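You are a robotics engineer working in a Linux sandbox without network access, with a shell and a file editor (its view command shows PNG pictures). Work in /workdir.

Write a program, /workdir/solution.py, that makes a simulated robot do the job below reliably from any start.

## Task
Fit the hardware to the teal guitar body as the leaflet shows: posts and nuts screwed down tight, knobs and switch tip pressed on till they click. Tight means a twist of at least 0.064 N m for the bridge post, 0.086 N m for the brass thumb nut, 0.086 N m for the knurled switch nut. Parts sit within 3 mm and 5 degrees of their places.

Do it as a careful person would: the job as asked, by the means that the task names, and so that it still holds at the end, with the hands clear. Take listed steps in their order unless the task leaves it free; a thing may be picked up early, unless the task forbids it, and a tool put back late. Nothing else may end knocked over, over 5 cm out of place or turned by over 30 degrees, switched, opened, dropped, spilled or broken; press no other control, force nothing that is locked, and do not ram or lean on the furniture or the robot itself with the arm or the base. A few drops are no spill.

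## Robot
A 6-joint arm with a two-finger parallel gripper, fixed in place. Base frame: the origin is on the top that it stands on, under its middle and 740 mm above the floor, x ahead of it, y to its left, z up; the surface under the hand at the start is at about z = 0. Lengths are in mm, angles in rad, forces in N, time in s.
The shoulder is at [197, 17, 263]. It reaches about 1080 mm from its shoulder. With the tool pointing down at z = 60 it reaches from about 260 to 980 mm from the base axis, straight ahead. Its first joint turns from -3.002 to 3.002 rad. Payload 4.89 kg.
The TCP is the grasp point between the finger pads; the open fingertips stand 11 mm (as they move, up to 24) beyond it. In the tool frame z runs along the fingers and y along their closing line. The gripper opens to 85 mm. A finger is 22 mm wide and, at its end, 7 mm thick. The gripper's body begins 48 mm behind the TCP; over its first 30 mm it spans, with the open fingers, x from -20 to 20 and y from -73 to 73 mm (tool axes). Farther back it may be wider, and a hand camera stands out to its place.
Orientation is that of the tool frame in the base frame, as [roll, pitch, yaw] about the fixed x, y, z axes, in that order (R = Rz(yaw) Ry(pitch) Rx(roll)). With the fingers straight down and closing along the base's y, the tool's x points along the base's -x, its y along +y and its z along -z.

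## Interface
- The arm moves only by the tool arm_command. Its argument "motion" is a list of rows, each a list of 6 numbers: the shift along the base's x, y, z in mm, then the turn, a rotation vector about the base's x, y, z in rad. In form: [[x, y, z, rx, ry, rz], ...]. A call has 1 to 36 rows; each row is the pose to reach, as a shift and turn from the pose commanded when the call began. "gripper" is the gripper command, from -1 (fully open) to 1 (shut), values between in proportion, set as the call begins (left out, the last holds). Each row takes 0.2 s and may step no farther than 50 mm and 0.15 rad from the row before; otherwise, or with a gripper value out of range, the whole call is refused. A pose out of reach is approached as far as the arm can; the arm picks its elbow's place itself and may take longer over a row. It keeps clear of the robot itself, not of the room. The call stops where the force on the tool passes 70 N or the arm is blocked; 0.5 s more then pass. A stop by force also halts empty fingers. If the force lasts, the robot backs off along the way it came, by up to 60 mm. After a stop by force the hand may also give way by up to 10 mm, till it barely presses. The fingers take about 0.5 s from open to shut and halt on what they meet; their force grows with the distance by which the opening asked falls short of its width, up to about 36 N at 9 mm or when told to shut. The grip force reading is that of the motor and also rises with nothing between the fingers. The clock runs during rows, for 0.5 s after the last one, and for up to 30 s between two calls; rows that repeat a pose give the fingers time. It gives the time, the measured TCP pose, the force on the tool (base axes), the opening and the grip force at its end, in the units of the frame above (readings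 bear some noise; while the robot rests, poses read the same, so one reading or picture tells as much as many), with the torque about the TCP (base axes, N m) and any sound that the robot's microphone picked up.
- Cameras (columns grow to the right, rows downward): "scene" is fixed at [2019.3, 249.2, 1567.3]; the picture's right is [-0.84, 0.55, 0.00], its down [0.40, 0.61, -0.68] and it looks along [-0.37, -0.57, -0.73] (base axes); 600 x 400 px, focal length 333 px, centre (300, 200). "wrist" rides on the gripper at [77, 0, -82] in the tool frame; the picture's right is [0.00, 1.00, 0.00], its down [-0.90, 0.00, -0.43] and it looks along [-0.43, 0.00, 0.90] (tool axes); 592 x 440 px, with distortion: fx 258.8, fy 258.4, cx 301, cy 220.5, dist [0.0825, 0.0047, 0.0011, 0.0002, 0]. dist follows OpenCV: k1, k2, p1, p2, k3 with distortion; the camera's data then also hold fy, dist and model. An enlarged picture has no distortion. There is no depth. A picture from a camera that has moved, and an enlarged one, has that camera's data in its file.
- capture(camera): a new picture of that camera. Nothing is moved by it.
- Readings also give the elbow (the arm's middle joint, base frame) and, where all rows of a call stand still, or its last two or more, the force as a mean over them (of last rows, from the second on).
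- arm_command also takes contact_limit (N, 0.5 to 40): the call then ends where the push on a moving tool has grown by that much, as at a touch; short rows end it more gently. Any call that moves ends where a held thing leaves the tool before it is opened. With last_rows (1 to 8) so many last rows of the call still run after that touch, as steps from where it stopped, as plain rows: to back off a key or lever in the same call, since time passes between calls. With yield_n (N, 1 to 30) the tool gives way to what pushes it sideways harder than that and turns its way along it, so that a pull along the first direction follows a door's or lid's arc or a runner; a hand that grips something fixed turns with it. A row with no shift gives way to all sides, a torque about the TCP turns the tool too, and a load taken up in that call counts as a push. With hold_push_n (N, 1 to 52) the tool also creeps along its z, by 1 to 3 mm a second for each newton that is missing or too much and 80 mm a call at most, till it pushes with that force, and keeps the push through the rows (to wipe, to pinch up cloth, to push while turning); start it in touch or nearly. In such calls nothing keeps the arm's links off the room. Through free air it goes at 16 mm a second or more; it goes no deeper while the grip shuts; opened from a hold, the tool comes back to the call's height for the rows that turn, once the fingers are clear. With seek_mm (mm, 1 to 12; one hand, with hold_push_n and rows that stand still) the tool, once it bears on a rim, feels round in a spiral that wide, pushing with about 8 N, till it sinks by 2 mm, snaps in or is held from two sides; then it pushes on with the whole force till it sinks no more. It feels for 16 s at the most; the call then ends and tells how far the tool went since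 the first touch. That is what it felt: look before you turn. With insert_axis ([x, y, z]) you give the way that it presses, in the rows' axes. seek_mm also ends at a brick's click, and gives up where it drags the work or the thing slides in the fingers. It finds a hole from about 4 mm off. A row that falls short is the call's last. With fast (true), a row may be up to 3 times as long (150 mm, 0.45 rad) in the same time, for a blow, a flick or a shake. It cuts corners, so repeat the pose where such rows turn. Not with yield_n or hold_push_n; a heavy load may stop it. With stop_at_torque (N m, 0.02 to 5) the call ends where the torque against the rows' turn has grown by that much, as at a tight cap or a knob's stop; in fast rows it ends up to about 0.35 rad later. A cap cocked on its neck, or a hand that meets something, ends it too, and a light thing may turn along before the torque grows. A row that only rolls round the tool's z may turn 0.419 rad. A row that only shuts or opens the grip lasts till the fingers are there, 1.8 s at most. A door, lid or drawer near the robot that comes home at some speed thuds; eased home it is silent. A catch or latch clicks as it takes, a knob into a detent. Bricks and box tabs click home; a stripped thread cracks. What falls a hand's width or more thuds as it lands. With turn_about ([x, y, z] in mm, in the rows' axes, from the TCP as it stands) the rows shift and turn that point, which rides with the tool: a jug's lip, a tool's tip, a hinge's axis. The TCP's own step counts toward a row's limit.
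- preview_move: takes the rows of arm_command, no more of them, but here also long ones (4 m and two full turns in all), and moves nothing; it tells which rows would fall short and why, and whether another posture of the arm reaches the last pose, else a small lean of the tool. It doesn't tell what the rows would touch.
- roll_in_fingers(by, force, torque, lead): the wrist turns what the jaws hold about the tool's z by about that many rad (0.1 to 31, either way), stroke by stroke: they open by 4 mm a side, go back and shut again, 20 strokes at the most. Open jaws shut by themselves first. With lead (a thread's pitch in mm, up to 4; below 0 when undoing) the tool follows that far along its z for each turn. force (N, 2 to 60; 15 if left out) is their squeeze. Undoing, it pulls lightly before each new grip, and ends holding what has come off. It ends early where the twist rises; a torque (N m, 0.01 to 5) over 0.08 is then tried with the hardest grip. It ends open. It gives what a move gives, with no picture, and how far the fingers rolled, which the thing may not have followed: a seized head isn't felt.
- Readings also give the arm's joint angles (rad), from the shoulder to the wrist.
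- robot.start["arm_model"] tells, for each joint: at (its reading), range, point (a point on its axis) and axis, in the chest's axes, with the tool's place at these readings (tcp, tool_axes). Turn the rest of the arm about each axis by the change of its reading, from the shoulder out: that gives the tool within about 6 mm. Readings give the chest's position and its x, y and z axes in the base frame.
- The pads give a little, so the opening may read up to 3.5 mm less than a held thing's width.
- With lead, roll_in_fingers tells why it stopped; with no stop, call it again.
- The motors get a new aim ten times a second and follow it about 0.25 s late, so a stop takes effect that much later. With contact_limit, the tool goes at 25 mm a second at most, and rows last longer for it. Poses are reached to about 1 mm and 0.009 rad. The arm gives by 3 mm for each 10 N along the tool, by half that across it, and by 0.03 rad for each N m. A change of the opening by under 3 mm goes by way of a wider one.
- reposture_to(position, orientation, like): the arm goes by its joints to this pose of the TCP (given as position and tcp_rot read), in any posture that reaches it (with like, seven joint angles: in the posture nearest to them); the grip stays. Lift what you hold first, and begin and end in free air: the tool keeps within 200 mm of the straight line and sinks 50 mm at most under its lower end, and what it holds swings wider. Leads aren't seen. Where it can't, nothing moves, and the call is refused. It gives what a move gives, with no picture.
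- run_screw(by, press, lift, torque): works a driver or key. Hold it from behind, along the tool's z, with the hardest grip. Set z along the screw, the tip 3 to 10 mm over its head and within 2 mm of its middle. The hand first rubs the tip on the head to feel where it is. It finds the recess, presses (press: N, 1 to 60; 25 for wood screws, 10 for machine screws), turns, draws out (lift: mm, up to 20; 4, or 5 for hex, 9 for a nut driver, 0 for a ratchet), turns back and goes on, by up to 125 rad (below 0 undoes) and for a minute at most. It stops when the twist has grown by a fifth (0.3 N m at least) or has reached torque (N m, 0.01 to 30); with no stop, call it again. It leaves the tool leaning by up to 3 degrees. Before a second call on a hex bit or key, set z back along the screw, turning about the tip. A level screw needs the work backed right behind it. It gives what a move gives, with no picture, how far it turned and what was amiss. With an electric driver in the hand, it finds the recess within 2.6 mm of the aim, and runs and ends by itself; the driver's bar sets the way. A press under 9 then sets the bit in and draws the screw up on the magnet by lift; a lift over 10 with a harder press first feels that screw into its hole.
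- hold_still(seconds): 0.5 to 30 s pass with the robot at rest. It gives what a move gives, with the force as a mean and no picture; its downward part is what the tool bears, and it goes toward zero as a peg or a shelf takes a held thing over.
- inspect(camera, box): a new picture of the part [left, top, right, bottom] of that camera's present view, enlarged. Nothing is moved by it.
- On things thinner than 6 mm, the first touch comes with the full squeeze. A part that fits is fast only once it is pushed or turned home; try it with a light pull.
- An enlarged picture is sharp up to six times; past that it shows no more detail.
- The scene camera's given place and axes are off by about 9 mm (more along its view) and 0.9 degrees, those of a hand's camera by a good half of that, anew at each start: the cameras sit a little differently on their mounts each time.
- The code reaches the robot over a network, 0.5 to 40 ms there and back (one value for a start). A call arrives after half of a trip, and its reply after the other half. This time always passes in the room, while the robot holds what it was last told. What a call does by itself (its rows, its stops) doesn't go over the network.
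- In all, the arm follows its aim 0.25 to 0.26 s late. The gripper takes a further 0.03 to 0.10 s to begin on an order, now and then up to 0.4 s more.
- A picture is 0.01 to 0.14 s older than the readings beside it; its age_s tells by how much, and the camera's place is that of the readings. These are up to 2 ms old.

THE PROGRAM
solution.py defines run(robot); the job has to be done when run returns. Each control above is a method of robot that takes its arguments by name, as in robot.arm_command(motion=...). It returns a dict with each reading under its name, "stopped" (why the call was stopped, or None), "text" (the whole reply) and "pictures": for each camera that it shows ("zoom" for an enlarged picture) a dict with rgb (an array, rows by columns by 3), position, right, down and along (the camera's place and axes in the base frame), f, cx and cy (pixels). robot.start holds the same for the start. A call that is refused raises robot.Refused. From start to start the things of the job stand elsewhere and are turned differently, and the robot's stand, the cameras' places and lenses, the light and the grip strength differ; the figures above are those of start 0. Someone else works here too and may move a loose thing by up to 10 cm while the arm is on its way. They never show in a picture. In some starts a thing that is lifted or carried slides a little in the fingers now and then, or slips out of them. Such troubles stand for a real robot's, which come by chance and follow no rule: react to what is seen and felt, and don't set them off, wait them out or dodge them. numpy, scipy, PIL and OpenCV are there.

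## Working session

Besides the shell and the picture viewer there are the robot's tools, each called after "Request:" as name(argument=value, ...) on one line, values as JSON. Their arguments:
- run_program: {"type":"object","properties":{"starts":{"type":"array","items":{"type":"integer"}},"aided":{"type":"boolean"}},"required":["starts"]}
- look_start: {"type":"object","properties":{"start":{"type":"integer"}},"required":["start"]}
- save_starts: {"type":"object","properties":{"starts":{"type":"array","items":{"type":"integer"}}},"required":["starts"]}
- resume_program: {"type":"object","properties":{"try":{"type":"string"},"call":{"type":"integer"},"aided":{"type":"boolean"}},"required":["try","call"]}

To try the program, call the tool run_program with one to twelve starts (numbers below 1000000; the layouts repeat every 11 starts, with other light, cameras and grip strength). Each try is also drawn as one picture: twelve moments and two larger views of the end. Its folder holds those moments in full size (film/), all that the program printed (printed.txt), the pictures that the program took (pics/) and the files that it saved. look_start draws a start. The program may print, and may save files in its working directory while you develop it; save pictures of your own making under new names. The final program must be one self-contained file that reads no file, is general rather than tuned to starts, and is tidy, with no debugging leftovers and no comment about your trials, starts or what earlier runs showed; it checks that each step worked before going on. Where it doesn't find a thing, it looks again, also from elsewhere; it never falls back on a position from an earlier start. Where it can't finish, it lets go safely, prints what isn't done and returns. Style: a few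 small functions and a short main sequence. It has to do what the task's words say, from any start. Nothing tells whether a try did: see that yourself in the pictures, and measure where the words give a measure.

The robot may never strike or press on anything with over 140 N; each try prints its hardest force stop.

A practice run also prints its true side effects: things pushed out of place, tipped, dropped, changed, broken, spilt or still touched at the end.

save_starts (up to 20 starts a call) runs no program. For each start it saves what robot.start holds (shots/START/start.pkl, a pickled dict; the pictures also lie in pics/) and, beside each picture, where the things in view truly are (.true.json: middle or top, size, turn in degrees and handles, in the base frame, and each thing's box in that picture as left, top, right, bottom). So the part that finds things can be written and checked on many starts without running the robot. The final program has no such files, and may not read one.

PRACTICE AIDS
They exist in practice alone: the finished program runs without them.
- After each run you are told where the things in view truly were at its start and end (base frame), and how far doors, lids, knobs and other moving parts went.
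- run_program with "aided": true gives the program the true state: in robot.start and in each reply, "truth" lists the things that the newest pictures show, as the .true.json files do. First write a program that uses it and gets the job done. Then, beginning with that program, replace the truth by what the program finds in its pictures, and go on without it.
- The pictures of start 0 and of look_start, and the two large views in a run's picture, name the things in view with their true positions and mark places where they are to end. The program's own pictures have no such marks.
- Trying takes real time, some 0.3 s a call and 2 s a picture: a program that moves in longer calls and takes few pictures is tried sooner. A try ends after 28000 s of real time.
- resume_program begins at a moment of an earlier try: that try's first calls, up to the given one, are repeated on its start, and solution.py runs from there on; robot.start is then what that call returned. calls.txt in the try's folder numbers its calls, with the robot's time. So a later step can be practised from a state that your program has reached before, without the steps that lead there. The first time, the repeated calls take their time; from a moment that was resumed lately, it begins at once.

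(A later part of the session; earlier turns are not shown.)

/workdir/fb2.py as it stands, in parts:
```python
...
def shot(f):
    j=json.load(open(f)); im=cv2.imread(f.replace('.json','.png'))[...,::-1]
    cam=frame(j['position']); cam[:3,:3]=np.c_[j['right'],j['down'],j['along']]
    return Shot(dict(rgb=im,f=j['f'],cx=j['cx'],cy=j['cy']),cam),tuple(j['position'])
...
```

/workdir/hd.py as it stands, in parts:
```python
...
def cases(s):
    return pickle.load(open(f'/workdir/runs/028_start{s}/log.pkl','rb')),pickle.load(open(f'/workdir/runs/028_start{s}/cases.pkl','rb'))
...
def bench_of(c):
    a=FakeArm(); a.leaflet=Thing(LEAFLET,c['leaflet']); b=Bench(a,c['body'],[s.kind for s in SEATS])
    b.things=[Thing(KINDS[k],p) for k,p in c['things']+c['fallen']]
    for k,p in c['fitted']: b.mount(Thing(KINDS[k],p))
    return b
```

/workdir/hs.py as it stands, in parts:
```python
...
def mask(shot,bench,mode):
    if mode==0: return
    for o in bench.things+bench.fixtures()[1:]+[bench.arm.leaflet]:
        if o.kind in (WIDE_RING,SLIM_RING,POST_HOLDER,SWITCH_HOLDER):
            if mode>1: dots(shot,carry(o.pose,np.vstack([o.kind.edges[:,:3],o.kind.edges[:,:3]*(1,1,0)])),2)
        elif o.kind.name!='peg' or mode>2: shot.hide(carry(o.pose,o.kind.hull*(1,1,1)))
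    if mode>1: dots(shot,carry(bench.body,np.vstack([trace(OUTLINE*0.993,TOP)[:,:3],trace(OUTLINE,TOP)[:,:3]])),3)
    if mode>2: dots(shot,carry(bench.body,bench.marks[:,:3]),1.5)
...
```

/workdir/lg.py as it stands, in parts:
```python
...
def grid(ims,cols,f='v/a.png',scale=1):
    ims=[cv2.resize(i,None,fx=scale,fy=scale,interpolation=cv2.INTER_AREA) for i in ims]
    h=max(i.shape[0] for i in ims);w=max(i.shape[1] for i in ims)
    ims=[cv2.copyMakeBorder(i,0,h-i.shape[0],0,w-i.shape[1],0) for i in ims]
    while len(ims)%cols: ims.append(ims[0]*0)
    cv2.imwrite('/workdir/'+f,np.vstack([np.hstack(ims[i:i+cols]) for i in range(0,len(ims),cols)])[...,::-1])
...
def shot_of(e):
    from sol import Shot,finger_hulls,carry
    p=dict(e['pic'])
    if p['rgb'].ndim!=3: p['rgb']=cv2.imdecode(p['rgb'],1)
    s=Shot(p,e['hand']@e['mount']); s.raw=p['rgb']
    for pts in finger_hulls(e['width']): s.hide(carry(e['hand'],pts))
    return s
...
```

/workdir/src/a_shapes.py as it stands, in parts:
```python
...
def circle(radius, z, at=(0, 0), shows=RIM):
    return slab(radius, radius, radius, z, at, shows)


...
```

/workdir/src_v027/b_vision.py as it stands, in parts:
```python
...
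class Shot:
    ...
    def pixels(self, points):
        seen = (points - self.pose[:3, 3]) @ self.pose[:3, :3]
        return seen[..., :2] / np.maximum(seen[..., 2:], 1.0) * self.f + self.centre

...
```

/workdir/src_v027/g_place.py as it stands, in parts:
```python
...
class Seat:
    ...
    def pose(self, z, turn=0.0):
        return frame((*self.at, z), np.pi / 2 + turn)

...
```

```bash
cd /workdir && cat src/e_bench.py src/f_pick.py
```

```text
# ---------------------------------------------------------------- what lies where

# Spots about the body at which loose things are looked for, and spots for what has gone astray.
SPOTS = [(-290, -70), (-260, 140), (380, 100), (400, -70), (-190, -20), (-160, 200), (490, 20), (-400, -40)]
FAR_SPOTS = list(product((-30, 150, -210, 330, -390, 510), (-110, 90)))


def headings(thing):
    """A thing turned in all ways that look different."""
    degrees = [0] if thing.aimless else np.arange(0, 360, 12) if thing.kind.round else np.arange(0, 180, 4)
    return [thing.turned(yaw) for yaw in np.radians(degrees)]


def recognise(shot, kind, middle, reach):
    """The things of a kind that may stand in their usual way within `reach` of a point."""
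    for rough in search(shot, headings(lying(kind, (*middle[:2], kind.rest))), reach, 0.8 if kind.round else 1.7, 6):
        if rough.merit > 0.3 and rough.shows_in(shot):
            pose, share = fit(shot, kind.edges, rough.pose, kind.free, 2.5)
            if share > 0.6 and rough.merit + share > 1.25 and painted(shot, kind, pose) > 0.5:
                yield Thing(kind, pose, rough.merit + share)


def recognise_fallen(shot, kind, middle, reach):
    """The things of a kind that may lie within `reach` of a point, at any height and on any side."""
    for level, pitch in product(range(0, 66, 12), (0, *kind.topples)):
        guess = lying(kind, (0, 0, level), pitch)
        rough = search(shot, headings(guess.moved(shot.behind(middle, guess.middle[2]))), reach, 0.5 if kind.round else 1.2)[0]
        if rough.merit > 0.25 and rough.shows_in(shot) and painted(shot, kind, rough.pose) > 0.4:
            pose, share = fit(shot, unhidden(rough, shot), rough.pose, (X, Y, Z, YAW), 1.5, 10.0)
            yield Thing(kind, pose, rough.merit + share)


def triangulate(thing, first, second):
    """A thing that shows in one picture, at the height and lean at which it shows in another too."""
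    views = [(shot, unhidden(thing, shot)) for shot in (first, second)]
    guesses = [thing.moved(first.behind(thing.middle, thing.middle[2] + by)).pose for by in np.arange(-30, 31, 2)]
    level, leaning = (best(fit_views(views, guess, free, 1.5, 10.0) for guess in guesses)
                      for free in ((X, Y, Z, YAW), range(6) if thing.upright else (X, Y, Z, PITCH, YAW)))
    return Thing(thing.kind, *(leaning if leaning[1] > level[1] + 0.1 else level))


class Bench:
    """The body, what is fitted to it, and the loose things as they were last seen."""

    def __init__(self, arm, body, kinds):
        self.arm, self.body = arm, body
        self.loose = Counter(kinds + [POST_HOLDER, SWITCH_HOLDER])
        self.things, self.tried, self.grips = [], [], []
        self.fitted, self.marks = list(PEGS), np.vstack(list(MARKS.values()))      # in the body's frame

    def fixtures(self):
        return [Thing(BODY, self.body)] + [Thing(thing.kind, self.body @ thing.pose) for thing in self.fitted]

    def all(self, kind):
        return [thing for thing in self.things if thing.kind is kind]

    def worth_trying(self, thing):
        return sum(old.kind is thing.kind and norm(old.middle - thing.middle) < 6 for old in self.tried) < 3

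    def has_place(self, thing):
        """Whether a thing can stand there beside those already known: on its holder, or else free on the table."""
        under = [other for other in self.things + [Thing(BODY, self.body)] if thing.overlaps(other)]
        return (len(self.all(thing.kind)) < self.loose[thing.kind] and under == self.all(HOLDER_OF.get(thing.kind))
                and self.worth_trying(thing))

    def survey(self):
        """Look round the body till all loose things are well seen."""
        seen, self.things = [], []
        self.arm.grip(85)
        for spot in SPOTS:
            wanted = [kind for kind, count in self.loose.items() if sum(thing.merit > 1.5 for thing in self.all(kind)) < count]
            point = carry(self.body, (*spot, 10))
            shot = self.arm.look(point, 330, 390) if wanted else None
            if shot:
                seen += [thing for kind in wanted for thing in recognise(shot, kind, point, 220)]
                self.things = []
                for thing in sorted(seen, key=lambda thing: (thing.kind in HOLDER_OF, -thing.merit)):
                    if self.has_place(thing):
                        self.things.append(thing)
        print('survey',[(t.kind.name,t.pose[:3,3].round(1).tolist(),round(t.merit,2)) for t in self.things])  # dev
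        print('  missing',[k.name for k,c in self.loose.items() if len(self.all(k))<c])  # dev

    def hunt(self, kind, point):
        """A part that may have fallen near a point, or None."""
        point, leads = np.r_[point[:2], 20], []
        if not self.arm.look(point, 280, 2000):
            return None
        for tile in point + list(product((-60, 0, 60), (-60, 0, 60), [0])):
            shot = self.arm.shoot(tile, 1.35 * max(kind.size) + 125)
            for other in self.things + self.fixtures():
                if other.kind is kind or kind.drums and other.kind.drums and other.kind.hue == kind.hue:
                    shot.hide(carry(other.pose, other.kind.hull))
            leads += [(thing, shot) for thing in sorted(recognise_fallen(shot, kind, tile, 32), key=merit)[-2:]]
        for thing, shot in sorted(leads, key=lambda lead: -lead[0].merit)[:4]:
            print('  lead',shot.idx,thing.middle,round(tilt_of(thing.pose),2),round(np.degrees(yaw_of(thing.pose))),round(thing.merit,2))  # dev
            aslant = thing.merit > 0.9 and self.arm.look(thing.middle, 260, 1.35 * max(kind.size) + 60, (1.2, -1.2, 0), (0.7, -0.3))
            thing = aslant and triangulate(thing, shot, aslant)
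            if thing: print('    both',aslant.idx,thing.middle,round(tilt_of(thing.pose),2),round(thing.pose[2,1],2),round(np.degrees(yaw_of(thing.pose))),round(thing.merit,2),'bottom',round(thing.bottom,1))  # dev
            if thing and thing.merit > 0.5 and thing.bottom > -4 and self.worth_trying(thing):
                return thing
        return None

    def find(self, kind, near=None):
        """Take a loose part of a kind off the list: the one near a point, where it was lost, else any."""
        thing = None if near is None else self.hunt(kind, near)
        if not thing and (near is not None or not self.all(kind)):
            self.survey()
        thing = thing or max(self.all(kind), key=merit, default=None)
        spots = [holder.middle for holder in self.all(HOLDER_OF.get(kind))] + [carry(self.body, (*spot, 0)) for spot in FAR_SPOTS]
        for point in spots if near is None else sorted(spots, key=lambda spot: norm(spot - near)):
            thing = thing or self.hunt(kind, point)
        if not thing:
            raise Trouble("it was not found")
        self.things = [other for other in self.things if other is not thing]
        self.tried.append(thing)
        return thing

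    def crowding(self, points):
        """A cost for how near the points come to other things; high where they touch one."""
        points = points + (0, 0, 1)
        gaps = [other.gaps(points).min() for other in self.things + self.fixtures() + [self.arm.leaflet]] + [points[:, 2].min()]
        return sum(2 * max(0, 5 - gap) + 30 * (gap < 0.3) for gap in gaps)

    def lowered(self, way, hull):
        """A way at the least heights at which a hull, in the hand's frame, passes over everything."""
        steps, fixtures, needs = [self.arm.aim] + self.arm.path(way[1:], 22), self.fixtures(), []
        for pose in steps:
            points = carry(pose, hull)
            floor = np.max([np.where(thing.beside(points) < 12, max(thing.top, 30), 30) for thing in fixtures], axis=0)
            needs.append(pose[2, 3] + (floor + 8 - points[:, 2]).max())
        heights = [*maximum_filter1d(needs, 3), needs[-1]]
        return [raised(pose, height - pose[2, 3]) for pose, height in zip(steps + steps[-1:], heights)]

    def sight(self, shot):
        """Note the body's pose as it shows in a close picture. Returns whether it showed."""
        body, share = best(fit(shot, self.marks, self.body, FLAT, window) for window in (1.5, 5))
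        seen = share > (0.3 if abs(carry(body, OUTLINE @ np.eye(2, 3)) - carry(self.body, OUTLINE @ np.eye(2, 3))).max() < 3 else 0.45)
        d=inv(self.body)@body; print('  body',shot.idx,d[:2,3],round(np.degrees(yaw_of(d)),2),round(share,2),body[:2,3],round(np.degrees(yaw_of(body)),2))  # dev
        if seen:
            self.body = body
        return seen

    def relocate(self):
        """Find the body anew."""
        rough = find_body(self.arm)
        shot = self.arm.look(carry(rough, (30, -25, TOP)), 230, 300, tilts=(0.4, 0.2, 0.6))
        pose, share = fit(shot, self.marks, raised(rough, self.body[2, 3]), FLAT, 5.0, 10.0) if shot else (rough, 0)
        print('  relocate',pose[:3,3],np.degrees(yaw_of(pose)),share)  # dev
        if share < 0.45:
            raise Trouble("the body's marks were not seen")
        self.body = pose

    def mount(self, thing):
        """Note a part, in the body's frame, as fitted: its edges replace the marks that it hides."""
        edges, turn = thing.kind.edges[thing.kind.edges[:, 6] == RIM], thing.pose[:3, :3]
        edges = np.c_[carry(thing.pose, edges[:, :3]), edges[:, 3:6] @ turn.T, edges[:, 6]]
        self.marks = np.vstack([self.marks[thing.gaps(self.marks[:, :3]) > 2], edges])
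        self.fitted.append(thing)
        self.loose[thing.kind] -= 1
# ---------------------------------------------------------------- picking up

SLACK = 7.0     # how much wider than a part the fingers open
HOVER = 60.0    # distance from which a part is measured
STOOP = -0.37   # the tilt of the hand at which it takes a toppled part
# Tilts of the hand, and how far from the pads' lowest end it holds a part at each.
CORNER = {0: 11, 0.2: 5, 0.4: 3.2, 0.6: 2.2, 0.75: 0, 0.95: -2}


def upright_grips(kind, tilts):
    """Poses of the hand in the frame of an upright part, each with a cost."""
    offsets, heights = (0,) if kind.round else (0, -10, 10, -20, 20), {kind.grip, max(kind.grip, -0.4)}
    for turn, tilt, offset, height in product(kind.turns, tilts, offsets, heights):
        corner = frame(yaw=turn) @ frame((offset + CORNER[tilt], 0, height), 0, tilt)
        yield abs(offset) / 8 + 3 * (height - kind.grip), corner @ frame((-11, 0, finger_reach(kind.size[1])))


def toppled_grips(thing):
    """Poses of the hand in the frame of a toppled part. The hand leans toward the part's top, so that it can
    turn it upright, and holds it as far from the pads' lowest corner as the floor allows."""
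    radius, bottom, top = thing.kind.drums[0]
    on_its_head = thing.pose[2, 2] < -0.9
    spot = carry(thing.pose, (0, 0, bottom + 1.5 if thing.pose[2, 2] < -0.2 else top - 1.5))
    depth = 1.3 + radius / 5
    across = min(17, (spot[2] - thing.bottom - 0.6 - depth * np.cos(STOOP)) / np.sin(-STOOP))
    for turn in thing.kind.turns if on_its_head else [0]:
        hand = frame(spot, yaw_of(thing.pose) + turn, STOOP) @ frame((11 - across, 0, finger_reach(2 * radius) - depth))
        yield 0, inv(thing.pose) @ hand


def awkwardness(arm, bench, pose):
    """Low where the hand is upright and the camera, or the wrist of a tilted hand, is on the knobs' side of
    the body, away from the leaflet. Infinite where the arm has no room, or the wrist is too near or too far."""
    if not 215 < norm(carry(pose, (0, 0, 242))[:2] - arm.axis) < 920 or arm.clearance(pose) < 0:
        return np.inf
    tilt = tilt_of(pose)
    away = yaw_of(bench.body) + (np.pi / 2 if tilt < 0.15 else -np.pi / 2)
    return 12 * abs(tilt) + abs(wrap(yaw_of(pose) - away))


def approach(arm, bench, thing, tilts):
    """Bring the open hand near a thing, for the easiest grip that has room and was not tried before.
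    Returns the hand's pose in the thing's frame at that grip."""
    hull, options = hand_hull(thing.kind.size[1] + SLACK), []
    for cost, hold in upright_grips(thing.kind, tilts) if thing.upright else toppled_grips(thing):
        goal = thing.pose @ hold
        cost += awkwardness(arm, bench, goal)
        if np.isfinite(cost):
            tried = sum(norm(change_of(inv(old) @ goal) / (8, 8, 8, 0.4, 0.4, 0.4)) < 1 for old in bench.grips)
            options.append((cost + 4 * tried + bench.crowding(carry(goal, hull)), hold))
    arm.grip(thing.kind.size[1] + SLACK)
    for cost, hold in sorted(options, key=lambda option: option[0]):
        goal = thing.pose @ hold
        if arm.travel(goal @ frame((0, 0, HOVER)), goal):
            print('  grip',round(cost,1),'of',round(min(o[0] for o in options),1),'yaw',round(np.degrees(yaw_of(goal))),'tilt',round(tilt_of(goal),2),hold[:3,3],'clear',round(arm.clearance(goal)))  # dev
            bench.grips.append(goal)
            return hold
    raise Trouble("there is no way to grip it")


def measure(arm, guess, reach, least=0.95):
    """The pose of a part that lies near the guess, from a close picture."""
    shot = arm.shoot(guess.middle, 1.35 * max(guess.kind.size) + 2.5 * reach + 5)
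    thing = locate(shot, guess, reach)
    print('  measure',shot.idx,thing.middle-guess.middle,round(np.degrees(wrap(yaw_of(thing.pose)-yaw_of(guess.pose))),2),round(thing.merit,2))  # dev
    if thing.merit < least:
        raise Trouble("it is not where it was expected")
    return thing.pose


def take(arm, bench, thing, tilts=tuple(CORNER)):
    """Close the fingers on a thing. Returns its pose in the hand."""
    kind, hold = thing.kind, approach(arm, bench, thing, tilts)
    thing.pose = measure(arm, thing, 12)
    goal = thing.pose @ hold
    arm.settle(goal @ frame((0, 0, 20)), 2)
    if all(arm.sink(goal, 8, step) > 2 for step in (4, 1)):
        raise Trouble("the fingers met something on their way down")
    arm.creep(goal, 0.9)
    measure(arm, thing, 2)
    arm.grip(0)
    print('  width',arm.width,arm.push,arm.pose[:3,3]-goal[:3,3])  # dev
    if not -4 < arm.width - kind.size[1] < 1.5:
        raise Trouble("the fingers did not close on it")
    arm.load, arm.clicked = kind.size[1], False
    squared = thing.pose @ frame(yaw=yaw_of(inv(thing.pose) @ arm.pose))
    return inv(arm.pose) @ measure(arm, Thing(kind, squared), 3, 0.6)


def withdraw(arm, by=22):
    """Rise off a peg or out of a hole, then go back along the fingers."""
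    if arm.pose[2, 3] < CRUISE:
        clear = raised(arm.aim, 14)
        arm.move(clear, clear @ frame((0, 0, by)), step=10)


def bring(arm, bench, kind, held, places, aside=0.0):
    """Carry a held part, low over everything, to above the easiest of the places, or so far beside that, away from
    the camera. Returns that place."""
    open_hand = hand_hull(kind.size[1] + SLACK)
    hull = np.vstack([open_hand, carry(held, kind.hull), carry(held, kind.paint)])
    hands = [place @ inv(held) for place in places]
    for hand in sorted(hands, key=lambda hand: awkwardness(arm, bench, hand) + bench.crowding(carry(hand, open_hand))):
        if arm.travel(shifted(hand, (aside, 0, 40, 0, 0, 0)), hand, lambda way: bench.lowered(way, hull)):
            return hand @ held
    raise Trouble("its place is out of reach")


def set_down(arm, bench, thing, held):
    """Put a held part back where it lay, as nearly upright as the hand can lean."""
    kind = thing.kind
    place = lying(kind, (*thing.middle[:2], thing.bottom), max(tilt_of(inv(held)) - max(CORNER), 0))
    places = [place.turned(yaw_of(thing.pose) + turn).pose for turn in kind.turns]
    hand = bring(arm, bench, kind, held, places) @ inv(held)
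    arm.settle(raised(hand, 14), 2)
    arm.sink(hand, 6, 2)
```

```bash
cd /workdir && cat src/g_place.py
```

```text
# ---------------------------------------------------------------- fitting

TWIST = 0.15    # N m to which posts and nuts are tightened


@dataclass(eq=False)
class Seat:
    kind: Kind
    at: tuple           # in the body's frame
    entry: float        # height of the part's underside when it meets its mate
    rests: float        # when it has gone as far as it goes freely
    home: float         # and in the end
    lead: float = 0.0   # pitch of its thread
    clicks: bool = False

    def pose(self, z, turn=0.0):
        return frame((*self.at, z), np.pi / 2 + turn)

    def bears(self, pose):
        """Whether a part at this pose, in the body's frame, sits on it."""
        square = pose[2, 2] > 0.996 and (self.kind.round or abs(wrap(yaw_of(pose) - np.pi / 2, np.pi)) < 0.05)
        return square and norm(pose[:2, 3] - self.at) < 2.2 and pose[2, 3] < self.rests + 2


SEATS = [
    *(Seat(POST, at, 44, 37.2, 32, lead=1.25) for at in BUSHINGS),
    Seat(TAILPIECE, (-46, 0), 64, 46, 46),
    *(Seat(THUMB_NUT, at, 64, 64, 58, lead=1.0) for at in STUDS),
    Seat(JACK_CUP, JACK, TOP, 22, 22),
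    Seat(BRIDGE, (0, 0), 62, 50, 50),
    Seat(DISC, SWITCH, 52, TOP, TOP),
    Seat(SWITCH_NUT, SWITCH, 52, 50.4, 44, lead=1.0),
    *(Seat(kind, at, TOP, 32, 32) for kind, at in zip((SILVER_PICKUP, SLIM_PICKUP, BLACK_PICKUP), CAVITIES)),
    *(Seat(kind, at, 54, TOP, TOP) for kind, at in zip((WIDE_RING, SLIM_RING, WIDE_RING), CAVITIES)),
    Seat(TIP, SWITCH, 68.7, 62, 59, clicks=True),
    *(Seat(KNOB, at, 56.2, 48, 45, clicks=True) for at in POTS),
]


def in_hand(arm, kind, held):
    """The pose in the hand of a part that is held upright. It may have slid along the pads."""
    pose = arm.pose @ held
    shot = arm.shoot(carry(pose, (0, 0, kind.face)), 1.35 * max(kind.size) + 15)
    seen, share = fit(shot, kind.edges, pose, kind.free, 1.0)
    print('  in hand',shot.idx,held[:3,3],change_of(inv(pose)@seen),round(share,2),arm.width)  # dev
    if share < 0.6 or norm(seen[:3, 3] - pose[:3, 3]) > 0.35:
        slides = [fit(shot, kind.edges, pose @ frame((x, 0, z)), (X, Z), 1.5, 5.0)
                  for x, z in product(range(-6, 7, 2), range(-8, 3, 2))]
        seen, share = max(slides, key=lambda slide: slide[1] - 0.02 * norm(slide[0][:3, 3] - pose[:3, 3]))
        print('  SLID',change_of(inv(pose)@seen),round(share,2))  # dev
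    if share < 0.35:
        raise Trouble("it has turned in the fingers")
    return inv(arm.pose) @ seen


def line_up(arm, bench, seat, held):
    """Bring a held part over its seat and measure both. Returns the part's pose in the hand, and the hand's pose
    at which the part would stand on the table under its seat."""
    places = [bench.body @ seat.pose(seat.rests, turn) for turn in seat.kind.turns]
    place = inv(bench.body) @ bring(arm, bench, seat.kind, held, places, 18 + 28 * tilt_of(inv(held)))
    shot = arm.shoot(carry(bench.body, (*seat.at, TOP)), 220)
    shot.hide(carry(arm.pose @ held, seat.kind.hull))
    if not bench.sight(shot):
        bench.relocate()
    place = bring(arm, bench, seat.kind, held, [bench.body @ place])
    held = in_hand(arm, seat.kind, held)
    return held, raised(place, -seat.rests) @ inv(held)


def insert(arm, bench, seat, held):
    """Let a held part down onto its mate, as far as it goes or as the fingers have room."""
    for attempt in range(4):
        held, hand = line_up(arm, bench, seat, held)
        above = arm.pose[2, 3] - hand[2, 3]
        lowest = max(seat.rests - 1.5, TOP + 1.5 - carry(inv(held), np.vstack(finger_hulls(arm.width)))[:, 2].min())
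        enough = max(seat.rests, lowest) + np.clip(0.4 * (seat.entry - max(seat.rests, lowest)), 1.5, 3.5)

        def tell(tag):  # dev
            p=inv(hand@held)@arm.pose@held; print('  ',tag,p[:3,3],round(np.degrees(yaw_of(p)),2),round(arm.push,1),arm.width,(arm.stopped or '')[:20],'enough',round(enough,1))  # dev
        arm.move(raised(hand, above))
        arm.settle(raised(hand, seat.entry + 2), 3)
        tell('above')  # dev
        if lowest + arm.sink(raised(hand, lowest), 10, 1.2) > enough and attempt:
            tell('STUCK')  # dev
            arm.feel(12)
        tell('sunk')  # dev
        *aside, height = arm.pose[:3, 3] - hand[:3, 3]
        if height < enough and norm(aside) < 2.5:
            return
        print('  STUCK')  # dev
        arm.lift(above - height, 3)
    raise Trouble("it did not go onto its mate")


def deliver(arm, bench, seat, thing):
    """Take a loose part to its seat. The thing's pose follows it, also through a mishap."""
    held = take(arm, bench, thing)
    try:
        withdraw(arm)
        if tilt_of(inv(held)) > 1.3:
            raise Trouble("it has to be turned over first")
        insert(arm, bench, seat, held)
    except Trouble:
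        if arm.load:
            set_down(arm, bench, thing, held)
        raise
    finally:
        thing.pose = arm.pose @ held
    thing.pose = bench.body @ seat.pose(seat.rests)


def let_go(arm, kind, by=22):
    arm.grip(kind.size[1] + SLACK)
    withdraw(arm, by)


def screw_down(arm, bench, seat, thing):
    """Turn a part that sits on its thread till it is tight. The hand has to stand straight over it for that."""
    kind = seat.kind
    straight = carry(thing.pose, (0, 0, kind.grip + finger_reach(kind.size[1])))
    if not arm.load or arm.pose[2, 2] < 0.999 or norm(arm.pose[:3, 3] - straight) > 2:
        print('  regrip',arm.pose[:3,3]-straight)  # dev
        let_go(arm, kind)
        take(arm, bench, thing, tilts=(0,))
    arm.load = 0.0
    for _ in range(int((seat.rests - seat.home) / seat.lead * 2 * np.pi / 20 + 1.5)):
        arm.note(arm.robot.roll_in_fingers(by=20, force=20, torque=TWIST, lead=seat.lead))
        left = arm.pose[2, 3] - straight[2] + (inv(bench.body) @ thing.pose)[2, 3] - seat.home
        print('  rolled',arm.reply['fingers rolled'],(arm.pose[:3,3]-straight)[:2],round(left,1),arm.stopped)  # dev
        if arm.stopped:
            break
    if "torque asked for" not in (arm.stopped or "") or left > 3:
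        raise Trouble("it did not screw down tight")


def press_home(arm, bench, seat):
    """Press a part that sits on its shaft till it clicks: in the grip, or else on its top with the fingertips."""
    if arm.load and not arm.clicked:
        arm.sink(raised(arm.aim, seat.home - seat.rests - 4), 15, 0.7)
    if arm.clicked:
        return
    print('  PRESS on top')  # dev
    let_go(arm, seat.kind)
    tops = [bench.body @ seat.pose(seat.home + seat.kind.size[2] + finger_reach(0), turn) for turn in seat.kind.turns]
    for top in sorted(tops, key=lambda top: awkwardness(arm, bench, top)):
        if arm.travel(raised(top, 15), top):
            arm.grip(0)
            left = arm.sink(raised(top, -8), 28, 0.7) - 8
            print('  pressed',round(left,1),arm.push)  # dev
            if arm.clicked or abs(left) < 1:
                return
            break
    raise Trouble("it did not click")


def finish(arm, bench, seat, thing):
    """Fasten a part that sits on its seat, let go, and make sure that it is home."""
    if seat.lead:
        screw_down(arm, bench, seat, thing)
    if seat.clicks:
        press_home(arm, bench, seat)
    if arm.load and not seat.clicks:
        let_go(arm, seat.kind)
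        thing.pose = measure(arm, thing, 4)
        if not seat.bears(inv(bench.body) @ thing.pose):
            raise Trouble("it is not home")
    else:
        let_go(arm, seat.kind)
    bench.mount(Thing(seat.kind, seat.pose(seat.home) if seat.kind.round else inv(bench.body) @ thing.pose))


def install(arm, bench, seat):
    """Fit one part. After a mishap, go on from wherever it has come to lie."""
    near = None
    for _ in range(10):
        thing = bench.find(seat.kind, near)
        try:
            if not seat.bears(inv(bench.body) @ thing.pose):
                deliver(arm, bench, seat, thing)
            return finish(arm, bench, seat, thing)
        except Trouble as trouble:
            print(f"{seat.kind.name}: {trouble}, trying again")
            print('  TROUBLE at',arm.reply['clock'],arm.pose[:3,3],thing.middle)  # dev
            near = thing.middle
            back_off(arm, seat.kind)
    raise Trouble("it could not be fitted")


def back_off(arm, kind):
    with suppress(Trouble):
        let_go(arm, kind, HOVER)


def run(robot):
    arm, undone = Arm(robot), list(SEATS)
    try:
        body = find_body(arm)
        arm.rear = body[:3, 1]
        arm.leaflet = find_leaflet(arm, body)
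        print('leaflet',(inv(body)@arm.leaflet.pose@inv(LEAN))[:2,3],round(np.degrees(yaw_of(inv(body)@arm.leaflet.pose@inv(LEAN)))),arm.leaflet.merit)  # dev
        bench = Bench(arm, calibrate(arm, body), [seat.kind for seat in SEATS])
        print('body',bench.body[:3,3],np.degrees(yaw_of(bench.body)))  # dev
        for seat in SEATS:
            install(arm, bench, seat)
            undone.remove(seat)
        _last_look(arm, bench)  # dev
    except (Trouble, robot.Refused) as trouble:
        print(f"Stopped: {trouble}. Not fitted: {', '.join(seat.kind.name for seat in undone)}")
    with suppress(Trouble, robot.Refused):
        arm.lift(max(CRUISE - arm.pose[2, 3], 10), 30)
```

```bash
cd /workdir && cat hs.py && echo ------- && cat hs1.py && echo ------ && cat hd.py && echo ----- && cat e41.py && echo ---- && cat lg.py && cat dv.sh bd.sh
```

```text
from hd import *
import time
def outline(thing, shot):
    kind = thing.kind
    if not kind.drums: return kind.edges
    sight = carry(inv(thing.pose), shot.pose[:3, 3]) - (0, 0, kind.size[2] / 2)
    sight /= norm(sight)
    edges = kind.outline[(kind.outline[:, 6] != SKIN) | (abs(kind.outline[:, 3:6] @ sight) < 0.2)]
    x,y,z = (edges[:, None, :3] + np.outer((0.7, 1.5, 3, 6, 12), sight)).T
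    out=np.hypot(np.maximum(abs(x)-kind.stretch,0),y)
    return edges[~np.any([(out < radius - 0.5) & (z > bottom) & (z < top - 0.2) for radius, bottom, top in kind.drums], axis=(0, 1))]
def shadow2(thing, shot, height):
    points, along = showing(outline(thing, shot), thing.pose, shot)
    here, ahead = shot.behind(carry(thing.pose, np.array([points, points + 0.1 * along])), height)[..., :2]
    w=norm(ahead-here,axis=1)/0.1/np.maximum(norm(along,axis=1),1e-6)
    return here, np.arctan2(*(ahead - here).T[::-1]), np.minimum(w,1)
SAT=30; BASE=0.0; POW=0.0; WEIGH=1
def grain2(image):
    across, down = cv2.Sobel(image, -1, 1, 0, scale=1 / 8), cv2.Sobel(image, -1, 0, 1, scale=1 / 8)
    xx, yy, xy = ((a * b).sum(axis=2) for a, b in ((across, across), (down, down), (across, down)))
    return cv2.GaussianBlur(np.dstack([xx - yy, 2 * xy]) / (xx + yy + SAT)[..., None], (0, 0), 0.8)
def matches(shot,guesses,middle,shifts,step):
    shadows=[shadow2(g,shot,middle[2]) for g in guesses]
    cells=np.round((shot.behind(middle+shifts,middle[2])-middle)[:,:2]/step).astype(int)
    half=abs(cells).max(); radius=int(max(abs(p - middle[:2]).max() for p,_,_ in shadows) / step) + 2
    line=np.arange(-half-radius,half+radius+1)*step
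    pixels = shot.pixels(middle + np.dstack([*np.meshgrid(line, line), np.zeros((len(line), len(line)))]))
    picture = grain2(shot.sample(pixels)) * shot.covers(pixels)[..., None].astype(np.float32)
    idx=(cells[:,1]+half)*(2*half+1)+cells[:,0]+half; out=[]
    for places, angles, w in shadows:
        w=w**WEIGH
        column, row = np.round((places - middle[:2]) / step).astype(int).T + radius
        stencil = np.zeros((2 * radius + 1, 2 * radius + 1, 2), np.float32)
        np.add.at(stencil, (row, column), -np.c_[np.cos(2 * angles), np.sin(2 * angles)]*w[:,None] / w.sum())
        out.append((cv2.matchTemplate(picture, stencil, cv2.TM_CCORR).ravel()[idx]-BASE)*np.float32((w.sum()/150)**POW))
    return np.array(out)
def search2(shots,guesses,reach,step,count=1,rise=0):
    middle=guesses[0].middle
    line=np.arange(-int(reach/step),int(reach/step)+1)*step
    shifts=np.stack(np.meshgrid(line,line,np.arange(-rise,rise+0.1,2*step)),-1).reshape(-1,3)
    scores=sum(matches(s,guesses,middle,shifts,step) for s in shots)/len(shots)
    score,which=scores.max(axis=0),scores.argmax(axis=0); found=[]
    for _ in range(count):
        k=score.argmax(); g=guesses[which[k]]
        found.append(Thing(g.kind,frame(shifts[k])@g.pose,float(score[k])))
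        score[norm(shifts[:,:2]-shifts[k,:2],axis=1)<0.6*g.kind.size[1]]=-1
    return found
def stances(kind,middle,every):
    out=[]
    for pitch in (0,*kind.topples):
        t=lying(kind,(0,0,0),pitch).moved(middle)
        deg=[0] if t.aimless else np.arange(0,360,every) if kind.round else np.arange(0,360 if 0<pitch<3 else 180,every/4)
        out+=[t.turned(y) for y in np.radians(deg)]
    return out
def mask(shot,bench,mode):
    if mode==0: return
    for o in bench.things+bench.fixtures()[1:]+[bench.arm.leaflet]:
        if o.kind in (WIDE_RING,SLIM_RING,POST_HOLDER,SWITCH_HOLDER):
            if mode>1: dots(shot,carry(o.pose,np.vstack([o.kind.edges[:,:3],o.kind.edges[:,:3]*(1,1,0)])),2)
        elif o.kind.name!='peg' or mode>2: shot.hide(carry(o.pose,o.kind.hull*(1,1,1)))
    if mode>1: dots(shot,carry(bench.body,np.vstack([trace(OUTLINE*0.993,TOP)[:,:3],trace(OUTLINE,TOP)[:,:3]])),3)
    if mode>2: dots(shot,carry(bench.body,bench.marks[:,:3]),1.5)
def dots(shot,pts,r):
    sc=shot.f/np.median((pts-shot.pose[:3,3])@shot.pose[:3,2])
    for u in shot.pixels(pts).clip(-9999,9999).astype(int): cv2.circle(shot.clear,(int(u[0]),int(u[1])),int(r*sc),0,-1)
def leads(shots,kind,point,step=1.0,every=20,tile=60,planes=(10,32,54),rise=10):
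    out=[]
    for z in planes:
        for x,y in product((-tile,0,tile),repeat=2):
            out+=search2(shots,stances(kind,np.r_[point[:2]+(x,y),z],every),tile/2+1,step,2,rise)
    keep=[]
    for t in sorted(out,key=lambda t:-t.merit):
        if all(norm(t.middle-o.middle)>12 for o in keep): keep.append(t)
    return keep
-------
import hs,sys
from hs import *
for k,v in (a.split('=') for a in sys.argv[3:]): setattr(hs,k,float(v))
mode=int(sys.argv[2])
for s in eval(sys.argv[1]):
    L,C=cases(s)
    for n,c in enumerate(C):
        t=c['truth']; kind=KINDS[c['kind']]
        if not t or t['tilt']==0 and n%3: continue
        b=bench_of(c); t0=time.time(); m=np.array(t['centre'],float)
        shots=[lg.shot_of(L[v['wide']]) for v in c['views'][:3]]
        for sh in shots: mask(sh,b,mode)
        R=leads(shots,kind,c['point'],1.0 if kind.round else 1.6)
        tol=7 if kind.round else 12
        rank=[i for i,r in enumerate(R) if norm(r.middle-m)<tol]; fa=[r.merit for r in R if norm(r.middle-m)>=tol]
        print(s,n,f'{kind.name:18s}',f"{t['tilt']:3d}",'off',int(abs(m[:2]-c['point'][:2]).max()),'rank',rank[:1],*([round(R[rank[0]].merit,2),round(np.degrees(np.arccos(R[rank[0]].pose[2,2]))),R[rank[0]].middle-m] if rank else []),'false',np.array(fa[:3]),round(time.time()-t0),flush=True)
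------
# cases of run 028
import lg,pickle,numpy as np,cv2
S=lg.build()
from sol import *
KINDS={k.name:k for k in [s.kind for s in SEATS]+[POST_HOLDER,SWITCH_HOLDER]}
STARTS=(154,155,156,157,159,160,162)
def cases(s):
    return pickle.load(open(f'/workdir/runs/028_start{s}/log.pkl','rb')),pickle.load(open(f'/workdir/runs/028_start{s}/cases.pkl','rb'))
class FakeArm: pass
def bench_of(c):
    a=FakeArm(); a.leaflet=Thing(LEAFLET,c['leaflet']); b=Bench(a,c['body'],[s.kind for s in SEATS])
    b.things=[Thing(KINDS[k],p) for k,p in c['things']+c['fallen']]
    for k,p in c['fitted']: b.mount(Thing(KINDS[k],p))
    return b
-----
def run(robot):
    arm=Arm(robot); rng=np.random.default_rng(int(arm.lens['rgb'].sum()))
    body=find_body(arm); arm.rear=body[:3,1]; arm.leaflet=find_leaflet(arm,body)
    bench=Bench(arm,calibrate(arm,body),[s.kind for s in SEATS]); bench.survey()
    pre=[[9,11],[9],[]][rng.integers(3)]
    for n in pre: install(arm,bench,SEATS[n])
    order=[0,1,2,3,5,6,8,10,15,16,int(rng.choice([12,13,14])),int(rng.choice([7,13,12] if 11 in pre else [11]))]
    cases=[]; fallen=[]
    for n in order:
        seat=SEATS[n]; kind=seat.kind; print('=====',kind.name,arm.reply['clock'])
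        try:
            if not bench.all(kind): continue
            thing=bench.find(kind)
            try: held=take(arm,bench,thing)
            except Trouble as t: print('take',t); back_off(arm,kind); continue
            withdraw(arm)
            move=arm.move
            def half(*poses,**k): move(*poses[:max(int(len(poses)*rng.uniform(0.1,1.05)),1)],**k)
            arm.move=half
            try: bring(arm,bench,kind,held,[bench.body@seat.pose(seat.rests,t) for t in kind.turns])
            finally: del arm.move
            about=arm.pose@held; big=rng.random()<0.6 and kind not in (WIDE_RING,SLIM_RING,DISC,SILVER_PICKUP,BLACK_PICKUP)
            if big:
                t0=tilt_of(inv(held))
                turn=frame(tilt=0.7 if t0<0.1 else -0.7) if kind.round else frame(roll=rng.choice([-0.7,0.7]))
                goal=raised(frame(about[:3,3],yaw_of(arm.pose))@turn@inv(frame(about[:3,3],yaw_of(arm.pose)))@arm.pose,14)
                if arm.reaches([raised(arm.pose,14),goal]) and bench.crowding(carry(goal,hand_hull(50)))<5: arm.move(raised(arm.pose,14),goal)
            at=(arm.pose@held)[:3,3]
        except Trouble as t:
            print('TROUBLE',t); at=arm.pose[:3,3].copy()
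        try:
            arm.grip(kind.size[1]+14); arm.lift(60); arm.grip(85)
            point=np.r_[at[:2]+rng.uniform(-25,25,2),20]
            name={'switch nut':'knurled switch nut'}.get(kind.name,kind.name)
            c=dict(kind=kind.name,at=at,point=point,body=bench.body,leaflet=arm.leaflet.pose,things=[(t.kind.name,t.pose) for t in bench.things],fitted=[(t.kind.name,t.pose) for t in bench.fitted[len(PEGS):]],fallen=[(t.kind.name,t.pose) for t in fallen],truth=None,views=[])
            for turn,tilt in ((0,0.2),(1.2,0.7),(-1.2,0.7),(0,-0.3),(0,0.7),(1.2,-0.3),(-1.2,-0.3),(2.4,0.7),(-2.4,0.7)):
                if len(c['views'])==4: break
                if not arm.look(point,300,300,(turn,),(tilt,)): continue
                v=dict(wide=len(_LOG)-1,pose=(turn,tilt),tiles=[],close=None)
                T=[t for t in _LOG[-1]['truth'] if t['name']==name and all(norm(np.array(t['centre'])-o.middle)>4 for o in bench.things+fallen+bench.fixtures())]
                if T and not c['truth']: c['truth']=min(T,key=lambda t:norm(np.array(t['centre'])-at))
                cam=arm.pose@arm.mount
                for a,b in product((-62,62),(-44,44)):
                    arm.shoot(point+a*cam[:3,0]+b*cam[:3,1],180); v['tiles'].append(len(_LOG)-1)
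                if c['truth']: arm.shoot(np.array(c['truth']['centre'],float),1.35*max(kind.size)+60); v['close']=len(_LOG)-1
                c['views'].append(v)
            t=c['truth']; print('DROP',at,carry(inv(bench.body),at),t and (t['centre'],t['tilt'],t['yaw']),[v['pose'] for v in c['views']])
            if t: fallen.append(Thing(kind,frame(t['centre'],np.radians(t['yaw']-90))@frame((0,0,-kind.size[2]/2))))
            cases.append(c); _pk.dump(cases,open('cases.pkl','wb'))
        except Trouble as t: print('TROUBLE2',t)
----
import pickle,cv2,numpy as np,glob,sys
def build():
    src=''.join(open(f).read() for f in sorted(glob.glob('/workdir/src/*.py')))
    import types
    m=types.ModuleType('sol'); sys.modules['sol']=m
    exec(compile(src,'sol','exec'),m.__dict__); return m
def load(d):
    L=pickle.load(open(f'/workdir/runs/{d}/log.pkl','rb'))
    for e in L:
        if 'pic' in e: e['pic']['rgb']=cv2.imdecode(e['pic']['rgb'],1)
    return L
def grid(ims,cols,f='v/a.png',scale=1):
    ims=[cv2.resize(i,None,fx=scale,fy=scale,interpolation=cv2.INTER_AREA) for i in ims]
    h=max(i.shape[0] for i in ims);w=max(i.shape[1] for i in ims)
    ims=[cv2.copyMakeBorder(i,0,h-i.shape[0],0,w-i.shape[1],0) for i in ims]
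    while len(ims)%cols: ims.append(ims[0]*0)
    cv2.imwrite('/workdir/'+f,np.vstack([np.hstack(ims[i:i+cols]) for i in range(0,len(ims),cols)])[...,::-1])
np.set_printoptions(precision=2,suppress=True,linewidth=200)
def shot_of(e):
    from sol import Shot,finger_hulls,carry
    p=dict(e['pic'])
    if p['rgb'].ndim!=3: p['rgb']=cv2.imdecode(p['rgb'],1)
    s=Shot(p,e['hand']@e['mount']); s.raw=p['rgb']
    for pts in finger_hulls(e['width']): s.hide(carry(e['hand'],pts))
    return s
def overlay(s,edges,pose,txt='',col=(255,0,255)):
    from sol import showing,carry
    im=s.raw.copy(); pts,_=showing(edges,pose,s)
    for u,v in s.pixels(carry(pose,pts)): cv2.circle(im,(int(round(u*8)),int(round(v*8))),10,col,-1,cv2.LINE_AA,3)
    cv2.putText(im,txt,(5,25),0,0.8,(255,255,0),2); return im
python /workdir/build.py dev && python - <<F
s=open('/workdir/solution.py').read()
i=s.index('# ======== development hooks')
open('/workdir/solution.py','w').write(s[:i]+open('/workdir/$1').read()+'\n'+s[i:])
F
# bd.sh "[indices]" topple_probability
cd /workdir && python build.py dev "$1" && echo "TOPPLE=$2" >> solution.py && cat drop.py >> solution.py && python -c "import solution"
```

```bash
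cd /workdir && python - <<'E'
s=open('hs.py').read()
s=s.replace("""    sc=shot.f/np.median((pts-shot.pose[:3,3])@shot.pose[:3,2])
    for u in shot.pixels(pts).clip(-9999,9999).astype(int): cv2.circle(shot.clear,(int(u[0]),int(u[1])),int(r*sc),0,-1)""","""    sc=shot.f/300
    for u in shot.pixels(pts).clip(-9999,9999).astype(int): cv2.circle(shot.clear,(int(u[0]),int(u[1])),int(r*sc),0,-1)""")
open('hs.py','w').write(s)
E
export OMP_NUM_THREADS=1 OPENBLAS_NUM_THREADS=1
(timeout 570 python hs1.py "(154,155,156)" 2 > o1.txt 2>&1 &) ; timeout 570 python hs1.py "(157,159,160,162)" 2 > o2.txt 2>&1; cat o1.txt o2.txt
```

```text
154 0 bridge post          0 off 14 rank [0] 0.54 0 [-0.  0.  0.] false [0.45 0.4  0.31] 24
154 1 bridge post         37 off 10 rank [] false [0.29 0.26 0.25] 22
154 3 brass thumb nut      0 off 8 rank [0] 0.85 0 [-0.09 -1.33 -1.  ] false [0.44 0.39 0.38] 7
154 4 jack cup            79 off 36 rank [4] 0.34 79 [ 0.87 -5.38 -3.  ] false [0.4  0.4  0.38] 10
154 6 switch nut           0 off 14 rank [0] 0.81 0 [-0.54  0.36 -2.  ] false [0.49 0.47 0.46] 7
154 7 slim white pickup  180 off 88 rank [0] 0.78 180 [ 1.16 -2.16 -1.4 ] false [0.5  0.49 0.47] 59
154 8 switch tip          90 off 7 rank [0] 0.64 90 [-0.56  0.07  2.  ] false [0.55 0.4  0.38] 8
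154 9 control knob        90 off 42 rank [0] 0.68 90 [ 0.32 -0.5  -2.  ] false [0.3  0.29 0.26] 9
154 10 wide pickup ring    18 off 23 rank [0] 0.44 0 [ -2.97   2.31 -10.8 ] false [0.36 0.3  0.26] 13
154 11 slim pickup ring   162 off 53 rank [0] 0.59 0 [ 0.11 -1.32 -0.6 ] false [0.41 0.4  0.37] 11
155 0 bridge post         65 off 53 rank [2] 0.32 67 [ 0.17  0.66 -1.  ] false [0.42 0.37 0.29] 23
155 3 jack cup            46 off 20 rank [1] 0.44 180 [ 5.1  -1.19  1.  ] false [0.46 0.36 0.34] 10
155 4 saddle bridge       90 off 19 rank [4] 0.44 90 [ 1.23  4.14 -0.8 ] false [0.54 0.54 0.52] 56
155 6 slim white pickup   44 off 26 rank [1] 0.64 180 [ 2.24 -3.32 -3.  ] false [0.65 0.51 0.5 ] 58
155 9 wide pickup ring     0 off 24 rank [0] 0.58 0 [-0.65  0.92 -2.  ] false [0.36 0.35 0.33] 13
156 0 bridge post          0 off 4 rank [0] 0.53 0 [ 0.14 -0.52 -1.  ] false [0.4  0.32 0.3 ] 23
157 0 bridge post          0 off 9 rank [1] 0.38 0 [ 0.58 -0.56 -1.  ] false [0.43 0.23 0.22] 24
157 3 brass thumb nut      0 off 22 rank [0] 0.82 0 [ 0.53  0.08 -1.  ] false [0.38 0.38 0.37] 7
157 4 jack cup            79 off 23 rank [0] 0.4 79 [-2.24 -0.1   1.  ] false [0.32 0.3  0.29] 10
157 5 saddle bridge      180 off 34 rank [0] 0.74 180 [2.13 0.05 2.4 ] false [0.61 0.52 0.51] 57
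157 6 switch nut           0 off 18 rank [0] 0.8 0 [-0.24 -0.29  0.  ] false [0.51 0.47 0.45] 7
157 8 switch tip          90 off 21 rank [0] 0.63 90 [-0.36 -0.29  2.  ] false [0.5  0.45 0.42] 8
157 9 control knob         0 off 19 rank [1] 0.55 0 [-0.01  0.09  0.  ] false [0.56 0.41 0.39] 9
157 11 black pickup        15 off 12 rank [0] 0.29 0 [-0.36  1.95 -3.4 ] false [0.22 0.18 0.17] 12
159 0 bridge post         65 off 38 rank [2] 0.32 120 [-0.02  0.7   3.  ] false [0.42 0.34 0.29] 23
159 1 bridge post         90 off 27 rank [0] 0.34 90 [0.76 0.27 1.  ] false [0.28 0.25 0.24] 22
159 2 tailpiece           90 off 33 rank [0] 0.71 90 [-0.38  1.17 -0.6 ] false [0.68 0.59 0.59] 47
159 3 brass thumb nut      0 off 18 rank [0] 0.81 0 [ 0.67  0.2  -1.  ] false [0.46 0.46 0.45] 8
159 4 jack cup            79 off 9 rank [0] 0.49 79 [0.47 0.3  1.  ] false [0.36 0.27 0.24] 11
159 6 switch nut         180 off 19 rank [0] 0.77 0 [ 0.43  1.2  -2.  ] false [0.46 0.45 0.45] 7
159 7 slim white pickup   90 off 5 rank [0] 0.73 90 [ 0.56  0.65 -0.6 ] false [0.6  0.55 0.54] 58
159 8 switch tip          54 off 22 rank [] false [0.41 0.41 0.39] 8
159 9 control knob        24 off 13 rank [0] 0.53 180 [-0.13  0.31 -4.  ] false [0.4  0.38 0.37] 8
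159 10 wide pickup ring    16 off 21 rank [0] 0.4 0 [ 0.83 -0.85 -4.8 ] false [0.34 0.32 0.25] 14
160 0 bridge post          0 off 9 rank [0] 0.54 0 [-0.25  0.9  -1.  ] false [0.41 0.38 0.31] 23
160 3 brass thumb nut      0 off 23 rank [] false [0.66 0.63 0.4 ] 8
160 6 switch nut           0 off 23 rank [0] 0.79 0 [ 0.38  0.51 -2.  ] false [0.48 0.46 0.45] 8
160 9 control knob         0 off 7 rank [0] 0.74 0 [ 0.33 -0.11  0.  ] false [0.35 0.29 0.27] 9
/workdir/hs1.py:16: RuntimeWarning: invalid value encountered in arccos
  print(s,n,f'{kind.name:18s}',f"{t['tilt']:3d}",'off',int(abs(m[:2]-c['point'][:2]).max()),'rank',rank[:1],*([round(R[rank[0]].merit,2),round(np.degrees(np.arccos(R[rank[0]].pose[2,2]))),R[rank[0]].middle-m] if rank else []),'false',np.array(fa[:3]),round(time.time()-t0),flush=True)
Traceback (most recent call last):
  File "/workdir/hs1.py", line 16, in <module>
    print(s,n,f'{kind.name:18s}',f"{t['tilt']:3d}",'off',int(abs(m[:2]-c['point'][:2]).max()),'rank',rank[:1],*([round(R[rank[0]].merit,2),round(np.degrees(np.arccos(R[rank[0]].pose[2,2]))),R[rank[0]].middle-m] if rank else []),'false',np.array(fa[:3]),round(time.time()-t0),flush=True)
                                                                                                                                           ~~~~~^^^^^^^^^^^^^^^^^^^^^^^^^^^^^^^^^^^^^^^^^^^^^
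ValueError: cannot convert float NaN to integer
```

```bash
cd /workdir && sed -i 's/np.arccos(R\[rank\[0\]\].pose\[2,2\])/np.arccos(np.clip(R[rank[0]].pose[2,2],-1,1))/' hs1.py && cat > hv.py <<'E'
import sys
from hs import *
ims=[]
for a in sys.argv[1:]:
    s,n=map(int,a.split('/')); L,C=cases(s); c=C[n]; b=bench_of(c)
    for v in c['views'][:4]:
        sh=lg.shot_of(L[v['close']]); mask(sh,b,2)
        im=sh.raw.copy(); im[sh.clear==0]=im[sh.clear==0]*(0.8,0.55,0.55)
        cv2.putText(im,a+' '+str(v['pose']),(5,25),0,0.8,(255,255,0),2); ims.append(im)
lg.grid(ims,4,scale=0.7)
E
python hv.py 154/1 159/8 160/3 155/0 159/0
```

```text
(no output)
```

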